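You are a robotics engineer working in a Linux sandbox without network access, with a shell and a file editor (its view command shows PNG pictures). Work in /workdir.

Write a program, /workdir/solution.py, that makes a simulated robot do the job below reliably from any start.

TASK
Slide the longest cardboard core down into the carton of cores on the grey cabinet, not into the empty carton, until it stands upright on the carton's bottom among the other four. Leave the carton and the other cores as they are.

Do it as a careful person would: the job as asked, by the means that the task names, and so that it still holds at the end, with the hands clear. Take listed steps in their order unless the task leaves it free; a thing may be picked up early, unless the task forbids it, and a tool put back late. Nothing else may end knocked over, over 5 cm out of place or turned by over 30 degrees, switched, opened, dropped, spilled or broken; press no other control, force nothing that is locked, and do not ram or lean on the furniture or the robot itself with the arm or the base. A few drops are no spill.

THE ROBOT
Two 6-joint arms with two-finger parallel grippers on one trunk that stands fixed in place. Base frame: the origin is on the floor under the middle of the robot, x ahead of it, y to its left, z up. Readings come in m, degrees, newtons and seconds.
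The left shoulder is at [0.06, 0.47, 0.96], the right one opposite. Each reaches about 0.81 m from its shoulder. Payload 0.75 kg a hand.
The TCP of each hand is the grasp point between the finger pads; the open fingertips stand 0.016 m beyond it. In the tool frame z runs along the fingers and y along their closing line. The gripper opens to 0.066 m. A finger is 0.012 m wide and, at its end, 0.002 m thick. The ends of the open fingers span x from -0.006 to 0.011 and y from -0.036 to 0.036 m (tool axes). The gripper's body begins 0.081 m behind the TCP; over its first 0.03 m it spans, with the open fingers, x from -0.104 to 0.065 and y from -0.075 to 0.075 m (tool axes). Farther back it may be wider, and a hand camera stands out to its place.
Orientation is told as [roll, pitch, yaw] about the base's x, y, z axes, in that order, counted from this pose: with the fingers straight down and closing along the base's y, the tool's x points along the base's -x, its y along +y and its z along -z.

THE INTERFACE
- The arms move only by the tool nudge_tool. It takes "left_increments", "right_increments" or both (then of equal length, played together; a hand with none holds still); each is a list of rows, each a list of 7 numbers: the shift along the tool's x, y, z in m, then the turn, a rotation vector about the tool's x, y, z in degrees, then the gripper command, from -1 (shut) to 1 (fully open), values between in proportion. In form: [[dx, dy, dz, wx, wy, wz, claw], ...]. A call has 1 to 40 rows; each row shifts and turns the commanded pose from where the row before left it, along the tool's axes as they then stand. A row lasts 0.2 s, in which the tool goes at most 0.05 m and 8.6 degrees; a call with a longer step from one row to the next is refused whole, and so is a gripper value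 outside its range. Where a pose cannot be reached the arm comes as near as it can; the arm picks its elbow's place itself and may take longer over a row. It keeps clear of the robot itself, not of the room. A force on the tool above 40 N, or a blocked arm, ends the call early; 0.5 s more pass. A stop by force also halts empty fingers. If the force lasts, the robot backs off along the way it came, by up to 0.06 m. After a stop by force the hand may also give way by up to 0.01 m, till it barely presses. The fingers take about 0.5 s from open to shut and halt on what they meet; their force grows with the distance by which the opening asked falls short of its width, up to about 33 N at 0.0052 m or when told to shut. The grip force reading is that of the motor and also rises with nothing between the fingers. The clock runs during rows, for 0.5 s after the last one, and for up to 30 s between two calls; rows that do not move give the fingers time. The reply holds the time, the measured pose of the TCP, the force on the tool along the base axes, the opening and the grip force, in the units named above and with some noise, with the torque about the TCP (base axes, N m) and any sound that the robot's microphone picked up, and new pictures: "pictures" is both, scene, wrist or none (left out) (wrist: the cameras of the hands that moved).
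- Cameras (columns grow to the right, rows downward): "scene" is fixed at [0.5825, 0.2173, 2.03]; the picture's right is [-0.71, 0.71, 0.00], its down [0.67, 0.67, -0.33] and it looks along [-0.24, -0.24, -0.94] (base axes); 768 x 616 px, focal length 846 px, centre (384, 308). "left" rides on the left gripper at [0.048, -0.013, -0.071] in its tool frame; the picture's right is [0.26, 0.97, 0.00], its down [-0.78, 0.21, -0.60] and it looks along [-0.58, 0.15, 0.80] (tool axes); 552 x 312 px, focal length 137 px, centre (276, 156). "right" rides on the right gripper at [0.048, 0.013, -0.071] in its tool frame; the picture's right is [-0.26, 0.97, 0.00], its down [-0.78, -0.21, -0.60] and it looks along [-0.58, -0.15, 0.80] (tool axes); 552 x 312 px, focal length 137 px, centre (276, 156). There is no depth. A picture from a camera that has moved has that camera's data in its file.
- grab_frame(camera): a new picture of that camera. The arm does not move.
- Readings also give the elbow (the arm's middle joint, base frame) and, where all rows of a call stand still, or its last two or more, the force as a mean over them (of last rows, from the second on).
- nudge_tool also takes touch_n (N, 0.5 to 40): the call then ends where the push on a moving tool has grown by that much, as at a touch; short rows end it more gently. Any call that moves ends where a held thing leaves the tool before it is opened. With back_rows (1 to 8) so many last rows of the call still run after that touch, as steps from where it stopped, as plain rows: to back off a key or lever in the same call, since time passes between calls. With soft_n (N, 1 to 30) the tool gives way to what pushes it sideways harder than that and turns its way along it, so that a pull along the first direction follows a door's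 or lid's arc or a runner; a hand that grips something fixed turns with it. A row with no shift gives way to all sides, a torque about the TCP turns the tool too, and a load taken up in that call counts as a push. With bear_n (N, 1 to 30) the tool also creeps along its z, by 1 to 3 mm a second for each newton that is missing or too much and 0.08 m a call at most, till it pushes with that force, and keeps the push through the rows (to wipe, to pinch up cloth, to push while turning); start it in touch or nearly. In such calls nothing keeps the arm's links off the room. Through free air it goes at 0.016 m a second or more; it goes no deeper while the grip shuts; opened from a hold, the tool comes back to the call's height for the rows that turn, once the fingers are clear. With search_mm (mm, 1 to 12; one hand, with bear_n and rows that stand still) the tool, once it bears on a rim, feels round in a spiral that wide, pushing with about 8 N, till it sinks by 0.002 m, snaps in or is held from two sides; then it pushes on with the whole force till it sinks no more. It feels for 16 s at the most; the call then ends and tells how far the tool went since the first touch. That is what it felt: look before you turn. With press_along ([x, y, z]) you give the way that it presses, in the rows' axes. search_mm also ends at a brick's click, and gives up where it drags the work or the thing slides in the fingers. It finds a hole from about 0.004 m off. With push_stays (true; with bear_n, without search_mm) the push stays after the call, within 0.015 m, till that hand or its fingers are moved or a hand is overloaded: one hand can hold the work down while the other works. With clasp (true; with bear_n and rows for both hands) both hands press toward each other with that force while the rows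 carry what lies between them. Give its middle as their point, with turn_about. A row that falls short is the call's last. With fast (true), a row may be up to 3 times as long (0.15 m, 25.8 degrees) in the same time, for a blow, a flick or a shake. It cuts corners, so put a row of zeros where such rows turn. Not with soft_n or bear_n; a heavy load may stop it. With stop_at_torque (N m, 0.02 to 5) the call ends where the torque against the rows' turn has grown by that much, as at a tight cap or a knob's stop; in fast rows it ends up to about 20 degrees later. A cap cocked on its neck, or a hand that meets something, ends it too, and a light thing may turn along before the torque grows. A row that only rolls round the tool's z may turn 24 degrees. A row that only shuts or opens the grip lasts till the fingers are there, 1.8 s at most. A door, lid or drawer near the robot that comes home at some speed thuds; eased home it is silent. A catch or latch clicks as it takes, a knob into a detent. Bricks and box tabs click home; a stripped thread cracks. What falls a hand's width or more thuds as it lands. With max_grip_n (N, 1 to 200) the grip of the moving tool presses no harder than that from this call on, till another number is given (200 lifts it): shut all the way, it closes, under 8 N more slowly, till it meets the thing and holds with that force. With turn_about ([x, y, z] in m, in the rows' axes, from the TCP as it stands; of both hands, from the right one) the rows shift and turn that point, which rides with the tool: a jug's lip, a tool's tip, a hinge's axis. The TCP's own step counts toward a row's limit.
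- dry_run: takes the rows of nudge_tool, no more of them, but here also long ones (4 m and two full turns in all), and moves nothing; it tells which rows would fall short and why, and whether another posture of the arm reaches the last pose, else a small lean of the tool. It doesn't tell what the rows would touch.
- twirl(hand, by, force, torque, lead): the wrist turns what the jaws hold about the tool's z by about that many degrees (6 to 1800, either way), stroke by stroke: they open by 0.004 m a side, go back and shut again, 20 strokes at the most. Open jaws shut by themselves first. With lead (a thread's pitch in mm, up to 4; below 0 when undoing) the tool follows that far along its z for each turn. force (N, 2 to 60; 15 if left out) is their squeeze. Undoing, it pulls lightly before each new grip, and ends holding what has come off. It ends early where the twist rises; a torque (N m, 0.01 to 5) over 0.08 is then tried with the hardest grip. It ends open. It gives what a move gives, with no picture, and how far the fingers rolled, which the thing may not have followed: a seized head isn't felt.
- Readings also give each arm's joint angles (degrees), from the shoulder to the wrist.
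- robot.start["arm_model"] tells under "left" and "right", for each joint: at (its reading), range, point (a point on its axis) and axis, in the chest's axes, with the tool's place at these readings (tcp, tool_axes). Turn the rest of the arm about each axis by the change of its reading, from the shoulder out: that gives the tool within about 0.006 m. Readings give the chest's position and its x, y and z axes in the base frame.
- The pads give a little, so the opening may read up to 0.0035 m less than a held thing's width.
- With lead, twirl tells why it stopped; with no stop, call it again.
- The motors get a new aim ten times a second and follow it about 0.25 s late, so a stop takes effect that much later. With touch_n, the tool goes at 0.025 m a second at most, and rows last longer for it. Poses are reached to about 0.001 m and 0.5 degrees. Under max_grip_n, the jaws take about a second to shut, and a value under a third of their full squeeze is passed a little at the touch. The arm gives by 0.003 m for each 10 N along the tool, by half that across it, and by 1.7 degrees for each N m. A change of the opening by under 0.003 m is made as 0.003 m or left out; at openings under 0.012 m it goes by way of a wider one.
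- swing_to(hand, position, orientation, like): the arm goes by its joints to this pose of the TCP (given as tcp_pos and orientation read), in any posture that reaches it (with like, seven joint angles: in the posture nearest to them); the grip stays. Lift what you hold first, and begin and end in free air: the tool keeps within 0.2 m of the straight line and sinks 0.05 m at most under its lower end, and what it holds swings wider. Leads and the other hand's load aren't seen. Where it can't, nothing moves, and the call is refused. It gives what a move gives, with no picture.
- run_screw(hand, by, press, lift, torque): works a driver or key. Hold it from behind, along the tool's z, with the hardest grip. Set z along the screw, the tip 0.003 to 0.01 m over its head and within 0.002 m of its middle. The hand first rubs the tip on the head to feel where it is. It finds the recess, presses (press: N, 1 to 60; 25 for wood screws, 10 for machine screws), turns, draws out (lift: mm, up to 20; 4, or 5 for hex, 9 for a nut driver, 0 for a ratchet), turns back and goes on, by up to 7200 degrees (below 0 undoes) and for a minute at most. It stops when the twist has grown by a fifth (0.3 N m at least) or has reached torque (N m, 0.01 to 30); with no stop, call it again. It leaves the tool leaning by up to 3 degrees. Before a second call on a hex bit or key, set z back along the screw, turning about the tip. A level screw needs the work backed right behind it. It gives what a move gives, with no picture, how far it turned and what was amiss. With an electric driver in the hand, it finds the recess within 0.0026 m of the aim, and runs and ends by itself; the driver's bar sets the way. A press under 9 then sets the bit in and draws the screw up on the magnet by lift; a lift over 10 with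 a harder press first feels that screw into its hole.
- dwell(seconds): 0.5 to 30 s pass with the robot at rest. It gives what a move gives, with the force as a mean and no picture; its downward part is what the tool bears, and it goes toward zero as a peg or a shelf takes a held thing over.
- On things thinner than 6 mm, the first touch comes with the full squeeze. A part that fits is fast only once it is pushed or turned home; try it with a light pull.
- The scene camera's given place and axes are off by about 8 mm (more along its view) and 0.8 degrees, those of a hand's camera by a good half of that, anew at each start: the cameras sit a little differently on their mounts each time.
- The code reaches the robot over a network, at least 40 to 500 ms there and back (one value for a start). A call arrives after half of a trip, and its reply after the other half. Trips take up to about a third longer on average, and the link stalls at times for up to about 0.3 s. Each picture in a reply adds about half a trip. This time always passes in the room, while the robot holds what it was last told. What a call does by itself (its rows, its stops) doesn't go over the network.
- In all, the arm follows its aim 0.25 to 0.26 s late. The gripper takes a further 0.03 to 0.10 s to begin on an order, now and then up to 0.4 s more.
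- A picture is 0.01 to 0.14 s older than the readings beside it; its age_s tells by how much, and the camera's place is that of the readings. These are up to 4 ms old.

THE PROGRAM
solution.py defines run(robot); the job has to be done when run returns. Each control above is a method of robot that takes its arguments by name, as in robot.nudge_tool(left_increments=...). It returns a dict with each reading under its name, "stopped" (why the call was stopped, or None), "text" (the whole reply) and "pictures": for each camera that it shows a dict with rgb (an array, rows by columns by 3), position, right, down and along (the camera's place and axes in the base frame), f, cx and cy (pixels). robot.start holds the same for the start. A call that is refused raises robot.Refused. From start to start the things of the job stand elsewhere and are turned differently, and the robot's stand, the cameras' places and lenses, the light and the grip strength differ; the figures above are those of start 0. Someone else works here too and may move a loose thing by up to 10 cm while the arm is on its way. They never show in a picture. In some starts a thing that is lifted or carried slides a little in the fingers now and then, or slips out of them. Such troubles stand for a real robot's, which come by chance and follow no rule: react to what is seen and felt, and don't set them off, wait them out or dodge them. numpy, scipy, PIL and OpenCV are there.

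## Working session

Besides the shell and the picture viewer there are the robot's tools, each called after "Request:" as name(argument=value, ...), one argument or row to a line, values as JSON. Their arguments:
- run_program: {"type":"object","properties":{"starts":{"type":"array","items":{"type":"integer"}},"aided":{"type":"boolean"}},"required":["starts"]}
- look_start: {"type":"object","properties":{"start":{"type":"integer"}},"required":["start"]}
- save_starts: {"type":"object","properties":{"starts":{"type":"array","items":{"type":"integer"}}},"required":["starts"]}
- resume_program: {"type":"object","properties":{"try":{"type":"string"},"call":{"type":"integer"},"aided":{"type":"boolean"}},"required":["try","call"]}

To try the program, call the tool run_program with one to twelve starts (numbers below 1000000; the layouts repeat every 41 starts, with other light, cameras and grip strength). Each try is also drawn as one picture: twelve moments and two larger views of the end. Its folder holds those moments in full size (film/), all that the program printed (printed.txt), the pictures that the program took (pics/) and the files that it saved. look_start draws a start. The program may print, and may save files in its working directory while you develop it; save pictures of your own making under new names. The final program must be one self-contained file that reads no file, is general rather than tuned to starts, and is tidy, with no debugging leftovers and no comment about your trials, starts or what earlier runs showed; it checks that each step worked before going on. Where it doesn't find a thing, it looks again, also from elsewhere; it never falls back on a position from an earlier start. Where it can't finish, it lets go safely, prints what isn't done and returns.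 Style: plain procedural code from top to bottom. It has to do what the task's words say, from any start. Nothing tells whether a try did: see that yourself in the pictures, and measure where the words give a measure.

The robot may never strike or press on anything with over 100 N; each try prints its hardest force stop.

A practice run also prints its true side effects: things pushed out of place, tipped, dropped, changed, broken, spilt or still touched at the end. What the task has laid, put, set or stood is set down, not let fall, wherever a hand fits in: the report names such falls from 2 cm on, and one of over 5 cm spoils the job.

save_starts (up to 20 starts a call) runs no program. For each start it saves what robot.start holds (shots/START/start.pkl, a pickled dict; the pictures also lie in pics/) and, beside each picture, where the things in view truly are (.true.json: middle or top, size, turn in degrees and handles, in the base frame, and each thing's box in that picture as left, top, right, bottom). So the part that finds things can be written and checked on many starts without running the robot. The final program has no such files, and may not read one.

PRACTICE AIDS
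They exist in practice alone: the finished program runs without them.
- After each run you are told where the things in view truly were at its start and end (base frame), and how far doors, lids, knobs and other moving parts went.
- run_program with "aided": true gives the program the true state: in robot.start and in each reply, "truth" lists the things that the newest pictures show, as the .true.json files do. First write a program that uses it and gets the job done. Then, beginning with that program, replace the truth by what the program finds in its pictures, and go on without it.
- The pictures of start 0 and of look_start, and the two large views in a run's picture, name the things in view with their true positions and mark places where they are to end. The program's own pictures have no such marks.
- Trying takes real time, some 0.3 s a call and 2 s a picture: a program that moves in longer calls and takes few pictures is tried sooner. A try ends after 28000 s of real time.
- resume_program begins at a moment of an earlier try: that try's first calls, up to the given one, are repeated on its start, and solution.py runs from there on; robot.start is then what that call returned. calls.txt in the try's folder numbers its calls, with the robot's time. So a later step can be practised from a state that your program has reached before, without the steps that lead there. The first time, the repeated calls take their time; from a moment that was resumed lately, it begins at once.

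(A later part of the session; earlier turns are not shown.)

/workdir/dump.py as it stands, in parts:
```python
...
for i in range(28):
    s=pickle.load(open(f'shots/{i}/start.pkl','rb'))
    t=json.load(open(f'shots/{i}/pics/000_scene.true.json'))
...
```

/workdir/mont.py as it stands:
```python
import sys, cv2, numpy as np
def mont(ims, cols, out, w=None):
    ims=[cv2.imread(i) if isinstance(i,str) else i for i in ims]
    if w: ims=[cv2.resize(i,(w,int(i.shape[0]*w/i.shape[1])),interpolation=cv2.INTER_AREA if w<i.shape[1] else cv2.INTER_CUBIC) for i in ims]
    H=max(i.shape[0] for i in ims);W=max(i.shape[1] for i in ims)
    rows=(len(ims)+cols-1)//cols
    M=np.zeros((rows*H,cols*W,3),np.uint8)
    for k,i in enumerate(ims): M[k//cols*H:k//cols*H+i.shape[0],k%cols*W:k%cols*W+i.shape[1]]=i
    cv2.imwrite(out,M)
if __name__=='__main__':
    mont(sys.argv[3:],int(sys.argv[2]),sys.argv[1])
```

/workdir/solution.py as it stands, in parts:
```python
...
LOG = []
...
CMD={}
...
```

```bash
cd /workdir && cat > exphead.py <<'E'
import pickle, builtins
import numpy as np
from scipy.spatial.transform import Rotation as Rot
_f=open('out.txt','w')
def print(*a): builtins.print(*a,file=_f,flush=True)
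DOWN = np.diag([-1.0, 1.0, -1.0])
LEVEL = np.array([[0, 0, 1.0], [0, 1, 0], [-1, 0, 0]])
UPPER, FORE, HAND = 0.306, 0.3, 0.2
SH = {'left': np.array([.06, .47, .96]), 'right': np.array([.06, -.47, .96])}
S = {}; LOG = []; CMD={}; WAY={}
def rot(axes, angles):
    return Rot.from_euler(axes, angles, degrees=True).as_matrix()
def tool_pose(hand):
    return np.array(S[hand + '_tcp_pos']), rot('xyz', S[hand + '_orientation']) @ DOWN
def polar(az, r, h, dip, side=0, roll=0):
    d = np.hypot(r, h)
    a = np.degrees(np.arccos(np.clip((UPPER**2 + d*d - FORE**2) / (2*UPPER*d), -1, 1)))
    b = np.degrees(np.arccos(np.clip((FORE**2 + d*d - UPPER**2) / (2*FORE*d), -1, 1)))
    el = np.degrees(np.arctan2(h, r))
    return np.array([az, el + a, a + b, dip + el - b, side, roll])
def joints(hand, p, R):
    w = p - HAND * R[:, 2] - SH[hand]
    az = np.degrees(np.arctan2(w[1], w[0]))
    return polar(az, np.hypot(w[0], w[1]), w[2], *Rot.from_matrix(rot('z', -az) @ R @ LEVEL.T).as_euler('YZX', degrees=True))
def pose_of(hand, q):
    up, fore = np.radians([q[1], q[1] - q[2]])
    R = rot('z', q[0]) @ rot('YZX', [q[3] - q[1] + q[2], q[4], q[5]]) @ LEVEL
    w = [UPPER*np.cos(up) + FORE*np.cos(fore), 0, UPPER*np.sin(up) + FORE*np.sin(fore)]
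    return SH[hand] + rot('z', q[0]) @ w + HAND * R[:, 2], R
def level(hand, p, dip=0):
    d = np.array(p) - SH[hand]
    return polar(np.degrees(np.arctan2(d[1], d[0])), np.hypot(d[0], d[1]) - HAND*np.cos(np.radians(dip)), d[2]+HAND*np.sin(np.radians(dip)), dip)
def slack(q):
    r = UPPER*np.cos(np.radians(q[1])) + FORE*np.cos(np.radians(q[1]-q[2]))
    return np.array([0.1, 2.0*max(r,0.2), 0.4, 0.2, 0, 0])
def now(hand): return joints(hand, *tool_pose(hand))
def note(tag, r):
    S.update(r); LOG.append((tag, r))
    t=r.get('truth')
    if t and r.get('pictures'):
        c=[(a['centre'],a['tilt']) for a in t if a['name']=='cardboard core' and a['size'][2]>.28]
        if c:
            for h in SH:
                p,R=tool_pose(h); rel=R.T@(np.array(c[0][0])-p)
                if np.linalg.norm(rel)<0.16: print('      core',c[0],'rel',(rel*1000).round(0),'w',r[h+'_grip_width'],r[h+'_grasp_force'])
def follow(robot, tag, hand, path, claw, pictures='none', **kw):
    last = now(hand); trim = CMD[hand] - last - slack(last)*WAY[hand]; trim[4:]=0
    cmds=[CMD[hand]]
    for q in path:
        way=np.where(np.abs(q-last)>0.02, np.sign(q-last), WAY[hand])
        if (way!=WAY[hand])[1:3].any(): cmds.append(last+trim+slack(last)*way)
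        cmds.append(q+trim+slack(q)*way); last=q; WAY[hand]=way
    poses=[pose_of(hand,c) for c in cmds]
    rows = np.array([[*(a[1].T @ (b[0] - a[0])), *Rot.from_matrix(a[1].T @ b[1]).as_rotvec(degrees=True), claw] for a, b in zip(poses, poses[1:])]).tolist()
    CMD[hand]=cmds[-1]
    for i in range(0, len(rows), 40):
        r = robot.nudge_tool(**{hand + '_increments': rows[i:i + 40]}, pictures=pictures if i + 40 >= len(rows) else 'none', **kw)
        S.update(r)
        if r['stopped'] or 'out of reach' in r['text']:
            print(r['text'].split('\n')[-3:]); CMD[hand]=now(hand); WAY[hand]*=0
            break
    e=tool_pose(hand)[0]-pose_of(hand,path[-1])[0]
    print(tag,hand[0],len(rows),'t',r['clock'],'err',(rot('z',-path[-1][0])@e*1000).round(1),(now(hand)-path[-1]).round(1),'F',round(np.linalg.norm(r[hand+'_ft_force'])))
    note(tag+' '+hand,r)
    return r
def swing(robot,tag,hand,qs,claw=1,**kw):
    path=[]; q0=now(hand)
    for q in qs:
        d=q-q0; n=int(np.ceil(max(np.abs(d[:4]).sum()/7,np.abs(d[5])/6.5,1)))
        path+=[q0+d*t for t in np.linspace(0,1,n+1)[1:]]; q0=q
    return follow(robot,tag,hand,path,claw,**kw)
def line(robot,tag,hand,pts,claw,step=0.012,**kw):
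    p0,R=tool_pose(hand); a=np.array([*p0,-np.degrees(np.arcsin(R[2,2]))]); path=[]
    for b in pts:
        b=np.array([*b,0][:4]); n=int(np.ceil(max(np.linalg.norm((b-a)[:3])/step,abs(b-a)[3]/2,1)))
        path+=[level(hand,(a+(b-a)*t)[:3],(a+(b-a)*t)[3]) for t in np.linspace(0,1,n+1)[1:]]; a=b
    return follow(robot,tag,hand,path,claw,**kw)
def begin(robot):
    note('start',robot.start)
    for h in SH: CMD[h]=now(h); WAY[h]=np.zeros(6)
    t = robot.start['truth']
    core = np.array([a for a in t if a['name'] == 'cardboard core' and a['size'][2] > 0.28][0]['centre'])
    c = min([a for a in t if a['name'] == 'cardboard core' and abs(a['size'][2] - 0.265) < .001], key=lambda a: a['centre'][1])['centre']
    return core[:2], np.array([c[0], c[1] + 0.1])
def core_now(default):
    for tag,r in LOG[::-1]:
        for a in r.get('truth') or []:
            if a['name']=='cardboard core' and a['size'][2]>.28: return np.array(a['centre'][:2])
    return default
E
cp exphead.py solution.py; cat >> solution.py <<'E'
def run(robot):
    core,box=begin(robot)
    for hand,s in (('left',-1),('right',1)):
        q=now(hand)
        swing(robot,'up',hand,[q+[0,12,0,0,0,0],polar(q[0],0.2,0.5,20,0,q[5]),polar(s*42,0.22,0.53,35,0,s*165)],pictures='both')
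        swing(robot,'s2',hand,[polar(s*42,0.22,0.53,15,0,s*165)],pictures='wrist')
        swing(robot,'s3',hand,[polar(s*42,0.14,0.555,50,0,s*165)],pictures='wrist')
        swing(robot,'park',hand,[polar(0,0.2,0.5,0,0,0)])
    hand='left'
    for force,deep in ((15,0.0),(33,0.0),(20,0.008),(20,0.016),(20,-0.005)):
        print('== force',force,'deep',deep)
        core=core_now(core)
        u=core-SH[hand][:2]; u/=np.linalg.norm(u)
        if force==15: swing(robot,'pre',hand,[level(hand,[*(core-0.12*u),1.38])],pictures='both'); core=core_now(core)
        line(robot,'pre',hand,[[*(core-0.12*u),1.205]],1,0.02,pictures='both')
        core=core_now(core)
        line(robot,'near',hand,[[*(core-0.05*u),1.205]],1,0.01,pictures='wrist')
        core=core_now(core)
        line(robot,'in',hand,[[*(core+deep*u),1.205]],1,0.008,pictures='wrist')
        note('shut',robot.nudge_tool(**{hand+'_increments':[[0]*6+[-1]]*3},max_grip_n=force,pictures='wrist'))
        line(robot,'lift',hand,[[*(core-0.01*u),1.235]],-1,0.005,pictures='wrist')
        line(robot,'high',hand,[[*(core-0.04*u),1.38]],-1,0.012,pictures='wrist')
        line(robot,'low',hand,[[*(core+deep*u),1.235]],-1,0.012,pictures='wrist')
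        c=[a for a in LOG[-1][1]['truth'] if a['name']=='cardboard core' and a['size'][2]>.28][0]
        line(robot,'set',hand,[[*(core+deep*u),tool_pose(hand)[0][2]-(c['centre'][2]-1.095)]],-1,0.004,pictures='wrist')
        note('open',robot.nudge_tool(**{hand+'_increments':[[0]*6+[1]]*3},pictures='wrist'))
        line(robot,'back',hand,[[*(core-0.12*u),1.21]],1,0.012,pictures='both')
    pickle.dump(LOG,open('log.pkl','wb'))
E
```

```text
(no output)
```

Request:
run_program(
  starts=[2],
  aided=true,
)

```text
start 2: the program ran to its end; ended at 181 s after 61 calls; force stops 0; side effects: none; picture: runs/007_start2/film.png
truly, at the start (base frame, m): cardboard core middle [0.505, 0.163, 1.095], turned -2.0 degrees; scrap carton top [0.46, -0.11, 0.954], turned 90.0 degrees; cardboard core middle [0.46, -0.21, 1.086], turned 90.0 degrees; cardboard core middle [0.54, -0.16, 1.074], turned 90.0 degrees; tube carton middle [0.46, -0.11, 1.035], turned 90.0 degrees
truly, at the end (base frame, m): cardboard core middle [0.507, 0.173, 1.095], turned 0.0 degrees; scrap carton top [0.46, -0.11, 0.954], turned 90.0 degrees; cardboard core middle [0.54, -0.02, 1.074], turned 90.0 degrees; cardboard core middle [0.54, -0.09, 1.086], turned 90.0 degrees; tube carton middle [0.46, -0.11, 1.035], turned 90.0 degrees; cardboard core middle [0.54, -0.16, 1.074], turned 90.0 degrees
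```

```bash
cd /workdir && cat $(ls -d runs/* | tail -1)/out.txt | sed 's/  */ /g'
```

```text
up l 48 t 11.1 err [ 1.4 -3.9 -4.9] [-1.3 -0.1 0.6 0.2 1.3 0.2] F 19
s2 l 5 t 13.1 err [ 4. 5.5 -3.6] [ 0.2 -0.4 0.3 -0.3 1.1 0.5] F 19
s3 l 9 t 16.0 err [ 0.8 0.8 -1.6] [-1.3 0.1 0.5 -0.3 2. -1.2] F 6
park l 26 t 22.0 err [-2. 11.8 4.3] [ 1.2 -0.1 -0.8 0.3 1. 0.3] F 22
up r 43 t 32.2 err [ 1.2 2.1 -0.3] [ 0.9 -0.6 -0.9 0.6 -1.1 -0.3] F 26
s2 r 5 t 34.1 err [ 5.5 -2. -9.3] [ 0.2 -0.2 1.3 -0.3 -1. -0.4] F 15
s3 r 9 t 36.8 err [-4. -3.3 7.9] [ 0.3 1. -0.1 -1.2 -1.4 0.7] F 16
park r 27 t 43.0 err [ 1.1 -8.5 -2.9] [-1.1 -0.4 -0.6 1.3 -0.2 0.4] F 5
== force 15 deep 0.0
pre l 12 t 46.2 err [ 1.9 5.4 -3.3] [ 0.2 -0.3 0. 0.3 1.1 0.9] F 18
pre l 10 t 49.5 err [-1.8 3.6 7.6] [ 0. 0.5 -0.6 0.3 1. 0.8] F 6
near l 9 t 52.2 err [ 0.7 5.8 -6.4] [ 0.5 -0.4 0.9 -1.3 0.5 0.6] F 14
 core ([0.505, 0.163, 1.095], 0) rel [104. -8. 49.] w 0.0659 0.0
in l 7 t 54.5 err [ 0.3 1.4 -0.6] [-0.2 -0. -0.2 0.5 1. 0.8] F 15
 core ([0.506, 0.161, 1.095], 1) rel [109. -4. 2.] w 0.0659 0.1
 core ([0.501, 0.158, 1.096], 3) rel [109. -7. -1.] w 0.0502 13.2
lift l 8 t 59.2 err [ 1.6 3.3 -6.8] [ 0.2 -0.4 0.3 0.2 0.4 0.8] F 10
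 core ([0.496, 0.167, 1.119], 3) rel [109. -7. 0.] w 0.0502 13.3
high l 14 t 62.9 err [-5.6 -0.7 4.6] [-0.5 0.9 0.5 -0.4 1. 1. ] F 21
 core ([0.469, 0.188, 1.276], 3) rel [109. -1. 0.] w 0.0502 12.9
low l 16 t 67.0 err [1.5 7.6 2.3] [ 0.7 -0.3 -0.8 0.7 0.3 0.8] F 7
 core ([0.508, 0.164, 1.128], 3) rel [109. -7. 1.] w 0.0502 12.5
set l 9 t 69.7 err [1. 2. 0.4] [ 0.1 -0.2 -0.2 -0.1 0.3 0.7] F 8
 core ([0.503, 0.16, 1.096], 3) rel [109. -7. -1.] w 0.0502 13.1
 core ([0.507, 0.162, 1.096], 1) rel [108. -2. 1.] w 0.0659 0.1
back l 12 t 74.7 err [ 0.6 2.3 -1.2] [ 0. -0.1 0. -0. 0.6 0.7] F 14
== force 33 deep 0.0
pre l 2 t 76.2 err [-2.3 1.3 4.9] [ 0.1 0.6 -0.3 0.5 0.2 0.6] F 8
near l 9 t 79.0 err [-0.4 0.7 -2.2] [ 0. -0. 0.4 -0.4 0.2 0.9] F 15
 core ([0.509, 0.165, 1.095], 0) rel [108. -3. 50.] w 0.0659 0.1
in l 7 t 81.2 err [ 1.2 1.8 -3.1] [ 0.1 -0.3 0.2 -0.4 0.2 0.7] F 15
 core ([0.51, 0.164, 1.095], 1) rel [107. -3. 0.] w 0.0659 0.0
 core ([0.506, 0.161, 1.096], 2) rel [106. -9. -1.] w 0.0498 24.1
lift l 9 t 85.5 err [ 1.4 0.7 -6.7] [ 0.1 -0.4 0.5 -0.4 0. 1. ] F 10
 core ([0.498, 0.167, 1.122], 2) rel [106. -7. -1.] w 0.0498 23.6
high l 14 t 89.2 err [-4.9 -2.6 7.1] [-0.7 0.5 -0.4 0.3 1. 1. ] F 20
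 core ([0.471, 0.187, 1.281], 2) rel [106. -2. -0.] w 0.0498 23.7
low l 16 t 93.4 err [2.2 5.3 1.2] [ 0.5 -0.4 -0.5 -0.2 0.2 1.1] F 7
 core ([0.51, 0.163, 1.13], 2) rel [106. -8. -1.] w 0.0498 23.5
set l 9 t 96.0 err [-2.4 2.3 0.6] [ 0.1 0.4 0.5 -0.2 0.4 0.8] F 9
 core ([0.503, 0.163, 1.096], 2) rel [106. -9. -2.] w 0.0498 24.2
 core ([0.505, 0.166, 1.095], 1) rel [106. -3. -2.] w 0.0657 0.0
back l 11 t 101.0 err [ 1.7 0.1 -1.6] [-0.2 -0.4 -0.1 -0.2 0.5 0.9] F 14
== force 20 deep 0.008
pre l 1 t 102.4 err [-1.7 1.5 0.1] [0. 0.4 0.1 0.5 0.4 0.9] F 14
near l 9 t 105.2 err [-0.8 -0.4 0.1] [-0.1 0.1 0.2 -0.3 0.1 0.7] F 14
 core ([0.506, 0.168, 1.095], 0) rel [110. -1. 50.] w 0.0657 0.1
in l 8 t 107.8 err [ 0. 4.2 -0.8] [ 0.5 0. -0. 0.3 -0.1 1. ] F 17
 core ([0.507, 0.169, 1.095], 0) rel [109. -5. -7.] w 0.0657 0.1
 core ([0.505, 0.165, 1.096], 2) rel [108. -9. -7.] w 0.0483 19.1
lift l 9 t 112.3 err [ 3.6 -1.8 -6.4] [-0.4 -0.7 -0.1 0.2 0.5 1.1] F 10
 core ([0.489, 0.17, 1.12], 2) rel [109. -8. -7.] w 0.0483 19.2
high l 14 t 116.1 err [-6.2 0.1 6.6] [-0.2 1. 0.5 -0.7 0.6 1. ] F 21
 core ([0.464, 0.195, 1.278], 3) rel [108. -3. -6.] w 0.0483 18.7
low l 16 t 120.1 err [1.6 5.3 1.4] [ 0.4 -0.3 -0.6 0.4 0.4 0.9] F 7
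 core ([0.507, 0.165, 1.128], 2) rel [108. -9. -7.] w 0.0483 19.1
set l 9 t 122.8 err [0.3 1.5 0.8] [-0.1 -0.1 -0. -0.4 0.7 0.7] F 11
 core ([0.503, 0.162, 1.096], 2) rel [108. -9. -8.] w 0.0483 19.1
 core ([0.507, 0.165, 1.095], 0) rel [108. -3. -7.] w 0.0659 0.0
back l 12 t 127.7 err [ 0.9 -0.1 -2.1] [-0.4 -0.2 0. 0.2 0.8 0.6] F 13
== force 20 deep 0.016
pre l 2 t 129.0 err [-2.2 2.3 2.9] [0. 0.5 0.1 0. 0.6 0.5] F 7
near l 9 t 131.8 err [-1.7 5. -1.6] [ 0.3 0.2 0.6 -0.4 0.6 0.7] F 14
 core ([0.507, 0.166, 1.095], 0) rel [108. -7. 52.] w 0.0659 0.0
in l 9 t 134.5 err [ 3. 2.1 -3.7] [-0. -0.6 -0.3 -0. 0.6 1. ] F 17
 core ([0.508, 0.165, 1.095], 0) rel [106. -4. -17.] w 0.0659 0.1
 core ([0.504, 0.162, 1.096], 2) rel [105. -7. -19.] w 0.046 18.5
lift l 11 t 139.6 err [ 1.7 2.1 -4.1] [ 0.2 -0.4 0.1 -0.1 -0. 0.9] F 18
 core ([0.483, 0.179, 1.126], 2) rel [105. -6. -18.] w 0.046 18.4
high l 15 t 143.5 err [-4.8 -1.4 4.3] [-0.7 0.9 0.8 -1. 1.3 0.9] F 21
 core ([0.456, 0.198, 1.28], 3) rel [104. -2. -17.] w 0.046 18.8
low l 15 t 147.5 err [ 1.1 5.5 -0.9] [ 0.4 -0.2 -0.1 0. 0.6 0.8] F 7
 core ([0.505, 0.166, 1.13], 2) rel [104. -8. -19.] w 0.046 18.9
set l 9 t 150.1 err [0.2 2.2 2.3] [ 0.1 0.1 -0.6 1.1 0.5 1. ] F 8
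 core ([0.502, 0.165, 1.097], 3) rel [104. -8. -19.] w 0.046 18.3
 core ([0.506, 0.168, 1.095], 0) rel [107. -3. -18.] w 0.0659 0.1
back l 13 t 155.2 err [-1.7 0.8 -0.3] [0. 0.4 0.1 0.7 0.2 0.8] F 14
== force 20 deep -0.005
pre l 1 t 156.4 err [-0.3 0.9 0.7] [-0. 0.1 0.1 -0.2 0.3 1.1] F 15
near l 9 t 159.2 err [-0.5 2.9 1.1] [ 0.2 0.1 0.1 -0.3 0.3 0.7] F 13
 core ([0.507, 0.172, 1.095], 0) rel [111. -5. 50.] w 0.0659 0.1
in l 6 t 161.2 err [ 1.4 1.4 -3.9] [-0. -0.4 0.2 -0.4 0.5 0.9] F 15
 core ([0.507, 0.17, 1.095], 1) rel [106. -5. 5.] w 0.0659 0.0
 core ([0.503, 0.167, 1.096], 3) rel [105. -7. 3.] w 0.0506 18.5
lift l 8 t 165.7 err [ 3.2 0.5 -6.8] [ 0. -0.7 -0. 0.3 0.1 1.1] F 10
 core ([0.501, 0.172, 1.123], 3) rel [105. -6. 3.] w 0.0506 17.8
high l 14 t 169.4 err [-8.1 0. 6.1] [-0.3 1.3 0.6 -0.1 0.8 1. ] F 19
 core ([0.472, 0.196, 1.282], 3) rel [104. -1. 4.] w 0.0506 18.0
low l 16 t 173.5 err [2.1 6.4 3.6] [ 0.6 -0.3 -1.1 0.9 0.2 0.9] F 7
 core ([0.508, 0.173, 1.134], 3) rel [105. -7. 3.] w 0.0506 18.3
set l 10 t 176.3 err [ 0.3 -0.4 1.4] [-0.2 -0. -0.2 -0. 0.4 0.8] F 9
 core ([0.502, 0.167, 1.096], 3) rel [105. -8. 3.] w 0.0506 17.6
 core ([0.505, 0.169, 1.096], 2) rel [104. -2. 4.] w 0.0655 0.1
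back l 11 t 181.1 err [ 0.9 0.5 -0.1] [ 0.1 -0.2 -0.1 -0.1 0. 1. ] F 14
```

```bash
cd /workdir && cat > util.py <<'E'
import pickle, glob, numpy as np, cv2
from mont import mont
def load(n): return pickle.load(open(glob.glob(f'/workdir/runs/{n:03d}_*/log.pkl')[0],'rb'))
def proj(c,P):
    d=np.asarray(P,float)-c['position']; z=d@c['along']
    return np.stack([c['cx']+c['f']*(d@c['right'])/z, c['cy']+c['f']*(d@c['down'])/z],-1)
def ring(x,y,z,r=0.028,n=40):
    a=np.linspace(0,2*np.pi,n); return np.stack([x+r*np.cos(a),y+r*np.sin(a),z+0*a],-1)
def draw(c,truth,k=2):
    im=cv2.resize(c['rgb'][:,:,::-1],None,fx=k,fy=k,interpolation=cv2.INTER_CUBIC)
    for t in truth:
        if t['name']=='cardboard core':
            P=ring(*t['centre'][:2],t['centre'][2]+t['size'][2]/2)
            if ((P-c['position'])@c['along']).min()>0.01:
                for u in proj(c,P)*k: cv2.circle(im,(int(u[0]),int(u[1])),1,(0,0,255),-1)
    return im
E
python3 - <<'E'
from util import *
L=load(7)
ims=[draw(r['pictures'][t.split()[1]],r['truth'],1) for t,r in L if t.split()[0] in('up','s2','s3')]
mont(ims,3,'viz/a.png')
ims=[]
k=[i for i,(t,r) in enumerate(L) if t=='near left']
for i in list(range(k[1],k[1]+4))+[k[1]+4,k[2]+1]:
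    t,r=L[i]; im=draw(r['pictures']['left'],r['truth'],2)[0:520,280:800].copy(); cv2.putText(im,t,(5,20),0,.7,(0,255,0),2); ims.append(im)
mont(ims,3,'viz/b.png')
E
```

```text
(no output)
```

View /workdir/viz/a.png

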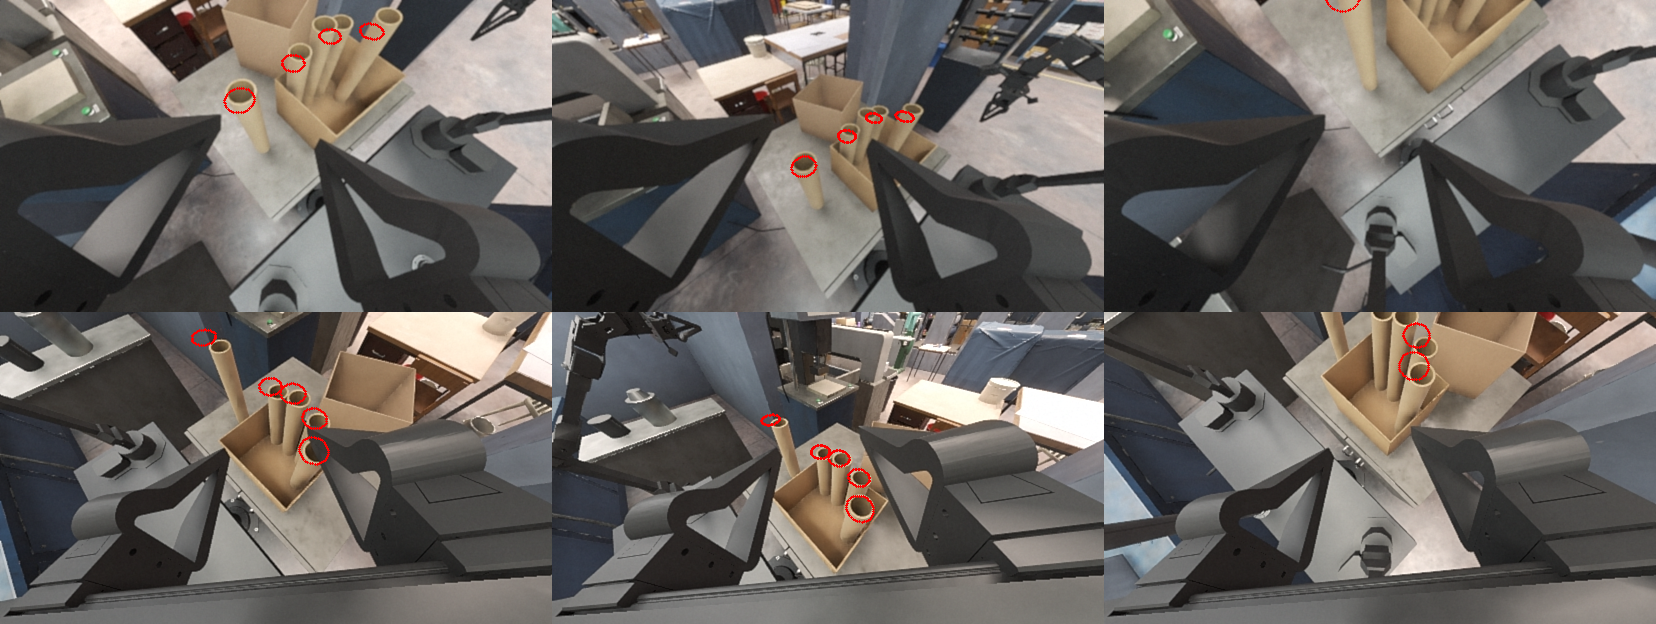

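View /workdir/viz/b.png

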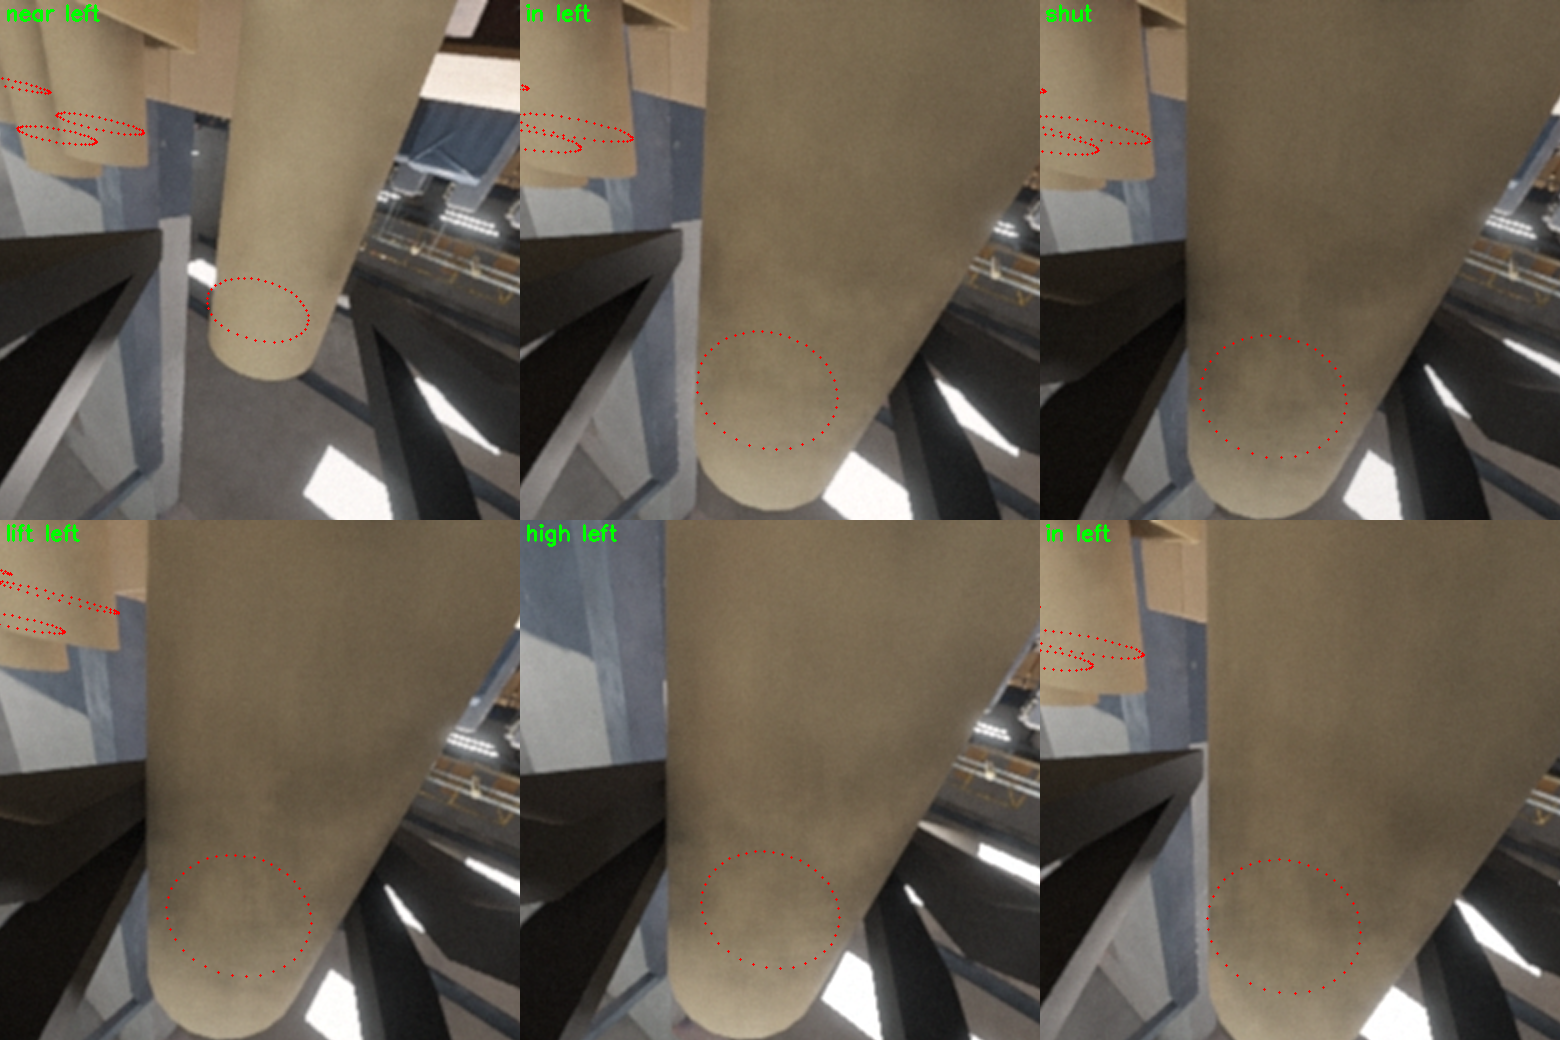

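```bash
cd /workdir && python3 - <<'E'
from util import *
from scipy.spatial.transform import Rotation as Rot
np.set_printoptions(precision=3,suppress=True,linewidth=200)
def rel(s,h):
    R=Rot.from_euler('xyz',s[h+'_orientation'],degrees=True).as_matrix()@np.diag([-1,1,-1.]);p=np.array(s[h+'_tcp_pos']);c=s['pictures'][h]
    return R.T@(c['position']-p),R.T@c['along'],R.T@c['right'],c['f'],c['cx'],c['cy'],c['rgb'].shape[:2],c['age_s']
ims=[]
for i in range(0,12):
    s=pickle.load(open(f'shots/{i}/start.pkl','rb'))
    for h in('left','right'):
        if i<6: print(i,h,*rel(s,h))
        im=s['pictures'][h]['rgb'][:,:,::-1].copy(); cv2.putText(im,f'{i}{h}',(5,20),0,.7,(0,255,0),2)
        R=Rot.from_euler('xyz',s[h+'_orientation'],degrees=True).as_matrix()@np.diag([-1,1,-1.]);p=np.array(s[h+'_tcp_pos'])
        for y in(-.033,.033):
            for x in (-.006,.006):
                u=proj(s['pictures'][h],p+R@[x,y,.016]); cv2.circle(im,(int(u[0]),int(u[1])),3,(0,0,255),-1)
        ims.append(im)
mont(ims[:16],4,'viz/a.png',w=480)
L=load(7)
for t,r in L[1:12]:
    for h in r.get('pictures',{}):
        if h!='scene': print(t,h,*rel(r,h))
E
```

```text
0 left [ 0.048 -0.015 -0.071] [-0.576  0.151  0.803] [0.255 0.967 0.001] 136.6 276.0 156.0 (312, 552) 0.039
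0 right [ 0.049  0.014 -0.071] [-0.577 -0.154  0.802] [-0.256  0.967  0.002] 136.6 276.0 156.0 (312, 552) 0.046
1 left [ 0.048 -0.016 -0.072] [-0.577  0.153  0.802] [0.256 0.967 0.   ] 136.6 276.0 156.0 (312, 552) 0.055
1 right [ 0.049  0.014 -0.07 ] [-0.577 -0.153  0.802] [-0.256  0.967  0.001] 136.6 276.0 156.0 (312, 552) 0.036
2 left [ 0.048 -0.016 -0.071] [-0.578  0.153  0.802] [ 0.255  0.967 -0.   ] 136.6 276.0 156.0 (312, 552) 0.044
2 right [ 0.049  0.014 -0.07 ] [-0.578 -0.152  0.802] [-0.256  0.967 -0.001] 136.6 276.0 156.0 (312, 552) 0.051
3 left [ 0.048 -0.015 -0.072] [-0.578  0.152  0.802] [0.255 0.967 0.   ] 136.6 276.0 156.0 (312, 552) 0.073
3 right [ 0.049  0.014 -0.071] [-0.577 -0.154  0.802] [-0.257  0.966  0.   ] 136.6 276.0 156.0 (312, 552) 0.07
4 left [ 0.049 -0.016 -0.071] [-0.578  0.153  0.802] [0.258 0.966 0.001] 136.6 276.0 156.0 (312, 552) 0.098
4 right [ 0.05   0.015 -0.07 ] [-0.578 -0.151  0.802] [-0.254  0.967 -0.001] 136.6 276.0 156.0 (312, 552) 0.075
5 left [ 0.048 -0.016 -0.071] [-0.578  0.154  0.801] [ 0.257  0.967 -0.   ] 136.6 276.0 156.0 (312, 552) 0.045
5 right [ 0.049  0.014 -0.07 ] [-0.577 -0.152  0.802] [-0.256  0.967 -0.001] 136.6 276.0 156.0 (312, 552) 0.03
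up left left [ 0.048 -0.016 -0.072] [-0.577  0.152  0.803] [0.256 0.967 0.001] 136.6 276.0 156.0 (312, 552) 0.034
s2 left left [ 0.048 -0.016 -0.071] [-0.577  0.151  0.803] [0.255 0.967 0.001] 136.6 276.0 156.0 (312, 552) 0.023
s3 left left [ 0.048 -0.016 -0.072] [-0.578  0.151  0.802] [0.255 0.967 0.002] 136.6 276.0 156.0 (312, 552) 0.038
up right right [ 0.049  0.014 -0.07 ] [-0.577 -0.153  0.803] [-0.256  0.967  0.   ] 136.6 276.0 156.0 (312, 552) 0.035
s2 right right [ 0.049  0.014 -0.07 ] [-0.576 -0.151  0.803] [-0.256  0.967 -0.001] 136.6 276.0 156.0 (312, 552) 0.047
s3 right right [ 0.049  0.014 -0.07 ] [-0.577 -0.152  0.803] [-0.257  0.966 -0.001] 136.6 276.0 156.0 (312, 552) 0.031
pre left left [ 0.048 -0.016 -0.072] [-0.577  0.152  0.802] [ 0.255  0.967 -0.   ] 136.6 276.0 156.0 (312, 552) 0.03
pre left left [ 0.048 -0.016 -0.072] [-0.577  0.152  0.802] [0.255 0.967 0.   ] 136.6 276.0 156.0 (312, 552) 0.038
near left left [ 0.048 -0.016 -0.072] [-0.577  0.153  0.802] [ 0.254  0.967 -0.001] 136.6 276.0 156.0 (312, 552) 0.039
```

View /workdir/viz/a.png

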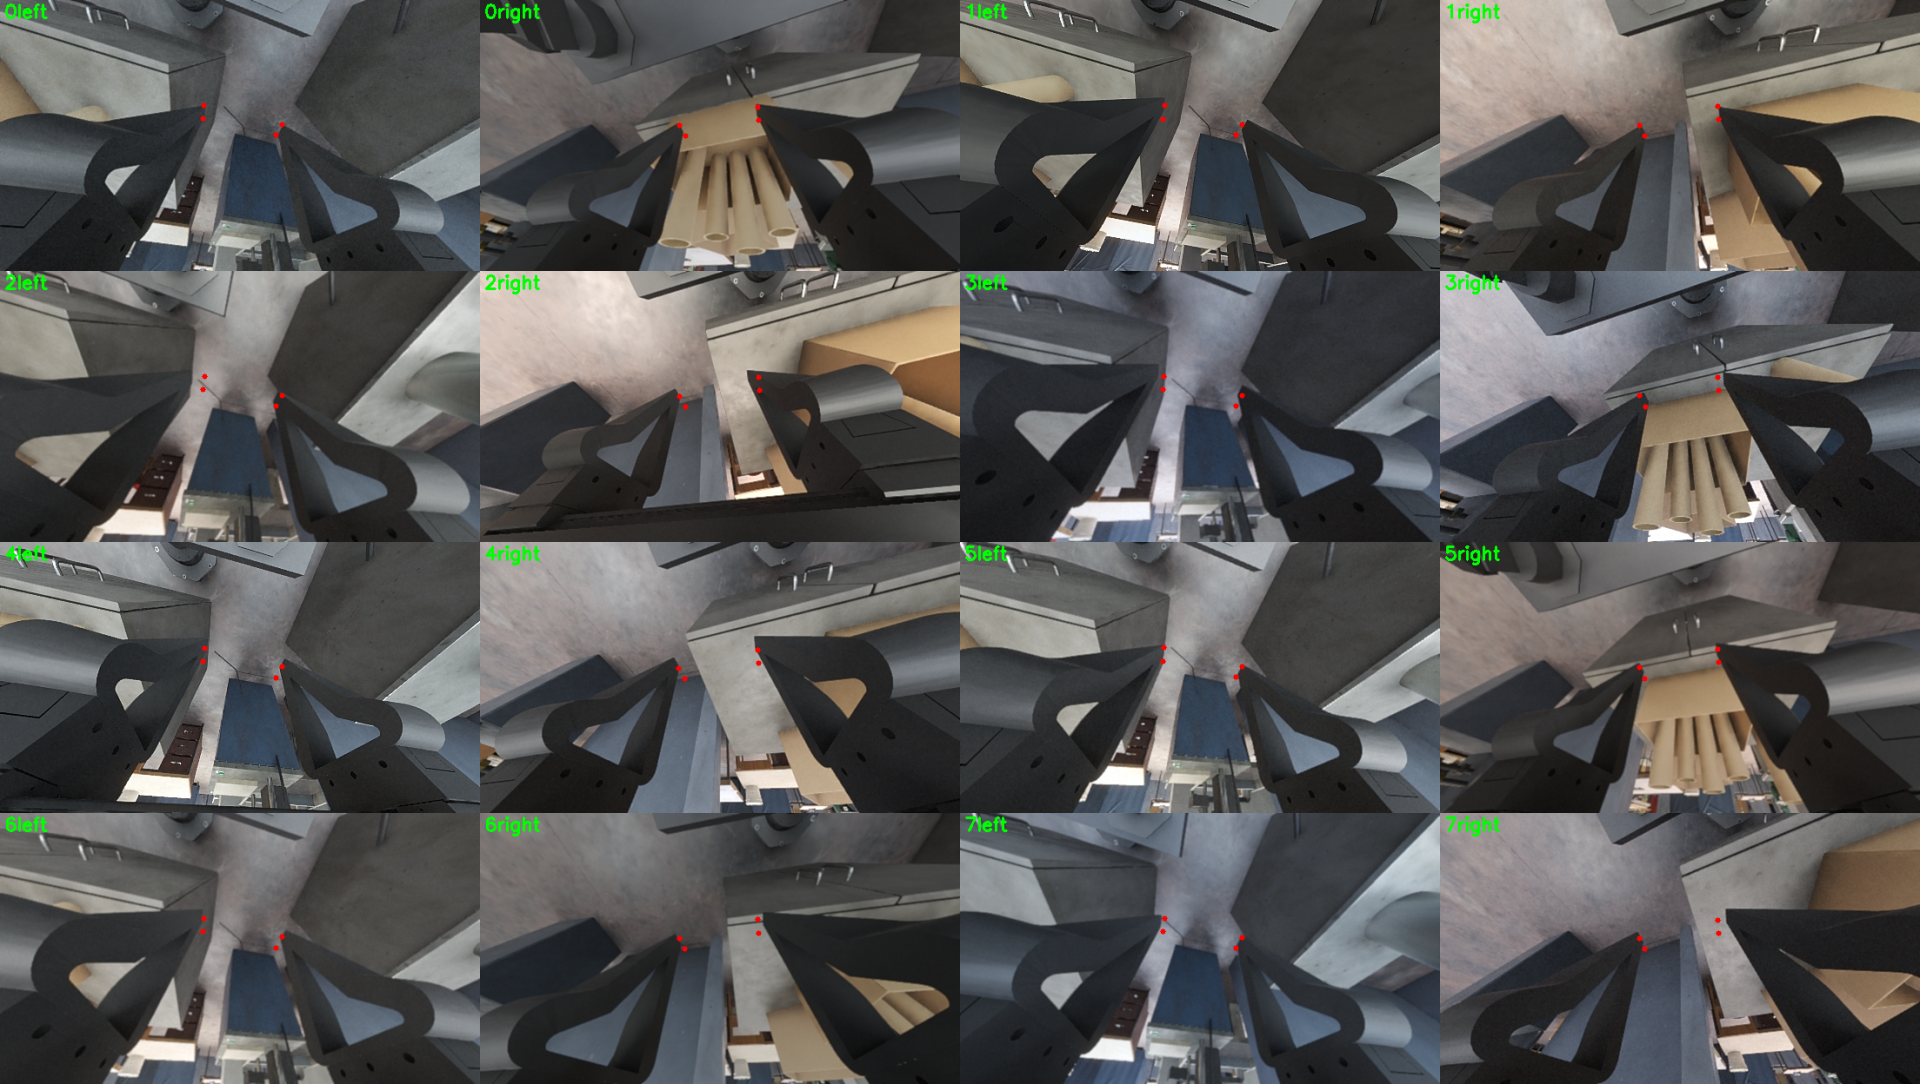

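```bash
cd /workdir && cat > calib.py <<'E'
from util import *
import json
from scipy.spatial.transform import Rotation as Rot
from scipy.optimize import least_squares
np.set_printoptions(precision=3,suppress=True,linewidth=200)
def pts(t):
    if t['name']=='cardboard core':
        return np.vstack([ring(*t['centre'][:2],z) for z in t['foot_top_z']])
    a=np.radians(t['yaw']); R=np.array([[np.cos(a),-np.sin(a),0],[np.sin(a),np.cos(a),0],[0,0,1]])
    return np.array([t['centre']+R@(np.array(t['size'])*[i,j,k]/2) for i in(-1,1) for j in(-1,1) for k in(-1,1)])
def adj(c,x):
    A=np.array([c['right'],c['down'],c['along']]).T
    B=A@Rot.from_rotvec(x[3:6],degrees=True).as_matrix()
    return dict(c,position=c['position']+A@x[:3]/1000,right=B[:,0],down=B[:,1],along=B[:,2],f=c['f']*(1+x[6]/100))
def res(x,obs):
    out=[]
    for c,ts in obs:
        H,W=c['rgb'].shape[:2]; c2=adj(c,x)
        for t in ts:
            if 'box' not in t or 'centre' not in t or t.get('tilt'): continue
            P=pts(t)
            if ((P-c['position'])@c['along']).min()<0.05: continue
            u=proj(c2,P); b=np.r_[u.min(0),u.max(0)]; B=np.array(t['box'])
            ok=(B>1)&(B<[W-2,H-2,W-2,H-2])
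            if ok.all(): out+=list((b-B))
    return np.array(out)
def fit(obs,tag,free_f=True):
    w=np.array([1/20]*3+[1/3]*3+[1/20 if free_f else 100])*0.3
    r0=res(np.zeros(7),obs)
    if len(r0)<8: return
    s=least_squares(lambda x:np.r_[res(x,obs),x*w],np.zeros(7),loss='soft_l1')
    r=res(s.x,obs); print(tag,len(r),'before',np.abs(r0).mean().round(1),'after',np.abs(r).mean().round(2),s.x.round(1))
    return s.x
if __name__=='__main__':
    L=load(7)
    for t,r in L[1:9]:
        if len(r.get('pictures',{}))==1:
            h=list(r['pictures'])[0]; fit([(r['pictures'][h],r['truth'])],t)
    for i in range(28):
        s=pickle.load(open(f'shots/{i}/start.pkl','rb'))
        for h in ('scene','right'):
            T=json.load(open(f'shots/{i}/pics/000_{h}.true.json'))['things']
            if i<14: fit([(s['pictures'][h],T)],f'{i}{h}')
E
python3 calib.py
```

```text
0scene 24 before 7.1 after 2.61 [-20.6  -1.1  19.5  -0.1   1.6  -0.9  -1.5]
0right 24 before 16.0 after 10.4 [ -66.  -137.2 -297.7  -10.8    6.1    0.4  122.4]
1scene 24 before 5.3 after 2.16 [ -6.  -17.3  20.3  -0.3   0.4  -0.2  -2.1]
1right 8 before 77.1 after 14.71 [-191.5  -20.7 -118.2  -38.5  -11.3  -24.9  -30.2]
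2scene 16 before 14.1 after 1.64 [ 2.8  6.8 16.7 -0.4  0.8 -0.2 -2.1]
3scene 24 before 4.6 after 0.85 [ -5.1 -13.   26.3  -0.6  -0.    0.6  -3.2]
3right 24 before 26.7 after 6.57 [  47.4  146.3 -140.6   18.1   -3.8    7.5   33.9]
4scene 16 before 7.7 after 3.26 [-4.6 -3.7  5.1 -0.7  0.3  0.3 -2.3]
5scene 24 before 19.1 after 8.87 [-34.5 -85.1 149.6  -3.4   2.4   1.2 -13.9]
5right 24 before 10.3 after 4.76 [ -19.6   35.1 -168.6    3.2    2.4   -3.5   46.6]
6scene 8 before 36.2 after 4.7 [  10.4 -174.8  -39.2  -20.4   -9.2   -6.6  -39.6]
7scene 12 before 11.1 after 6.48 [ -5.3 -11.5 -30.2  -0.1  -0.2  -0.5   3.8]
8scene 16 before 9.7 after 0.93 [-7.  -4.2  4.8 -0.9 -0.2  0.3 -0.2]
9scene 16 before 8.9 after 0.26 [-11.   -1.    4.2   0.2  -0.4   0.2   0.6]
10scene 24 before 10.6 after 1.32 [  5.4 -10.6   0.8   0.8   0.1  -0.9  -0.9]
10right 20 before 5.1 after 0.74 [ 3.3  1.9 -9.4 -0.4 -2.1  1.2 -0.2]
11scene 16 before 6.2 after 0.69 [-30.6  -2.1 -16.3  -0.6   2.1  -0.5  -0.1]
11right 24 before 22.0 after 11.2 [ -96.5  -95.4 -248.9   -8.4    9.5   -2.8  114.4]
12scene 20 before 26.9 after 14.57 [-548.6  -85.8 -779.    -1.7   17.7    6.5   59.1]
12right 24 before 26.3 after 9.8 [ -61.7 -291.5 -813.9  -13.8    5.1    3.4  277.1]
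13scene 24 before 3.5 after 0.4 [-2.9 -2.2  3.4 -0.   0.4 -0.5 -2.1]
13right 20 before 4.4 after 2.06 [ 22.7  -5.3 -11.    1.3  -3.6   0.5   0.1]
```

```bash
cd /workdir && python3 - <<'E'
from util import *
out=[]
for n,h in ((7,'left'),(3,'right')):
    L=load(n)
    ims=[r['pictures'][h]['rgb'] for t,r in L if h in r.get('pictures',{}) and r[h+'_grip_width']>0.065 and t.split()[0] in ('start','up','s2','s3','pre','survey','unroll','back')][:6]
    print(len(ims))
    G=[]
    for im in ims:
        g=np.log(cv2.GaussianBlur(im.astype(np.float32).mean(2),(0,0),0.7)+10)
        G.append(np.hypot(cv2.Sobel(g,-1,1,0),cv2.Sobel(g,-1,0,1))/8)
    m=np.mean(ims,0); m=(255*(m/255)**0.7).astype(np.uint8)[:,:,::-1]
    e=np.clip(np.mean(np.minimum(G,0.12),0)*2200,0,255).astype(np.uint8)
    out+=[cv2.resize(m[80:,90:470],None,fx=2.5,fy=2.5,interpolation=cv2.INTER_CUBIC),cv2.cvtColor(cv2.resize(e[80:,90:470],None,fx=2.5,fy=2.5,interpolation=cv2.INTER_CUBIC),cv2.COLOR_GRAY2BGR)]
mont(out,2,'viz/a.png')
E
```

```text
6
4
```

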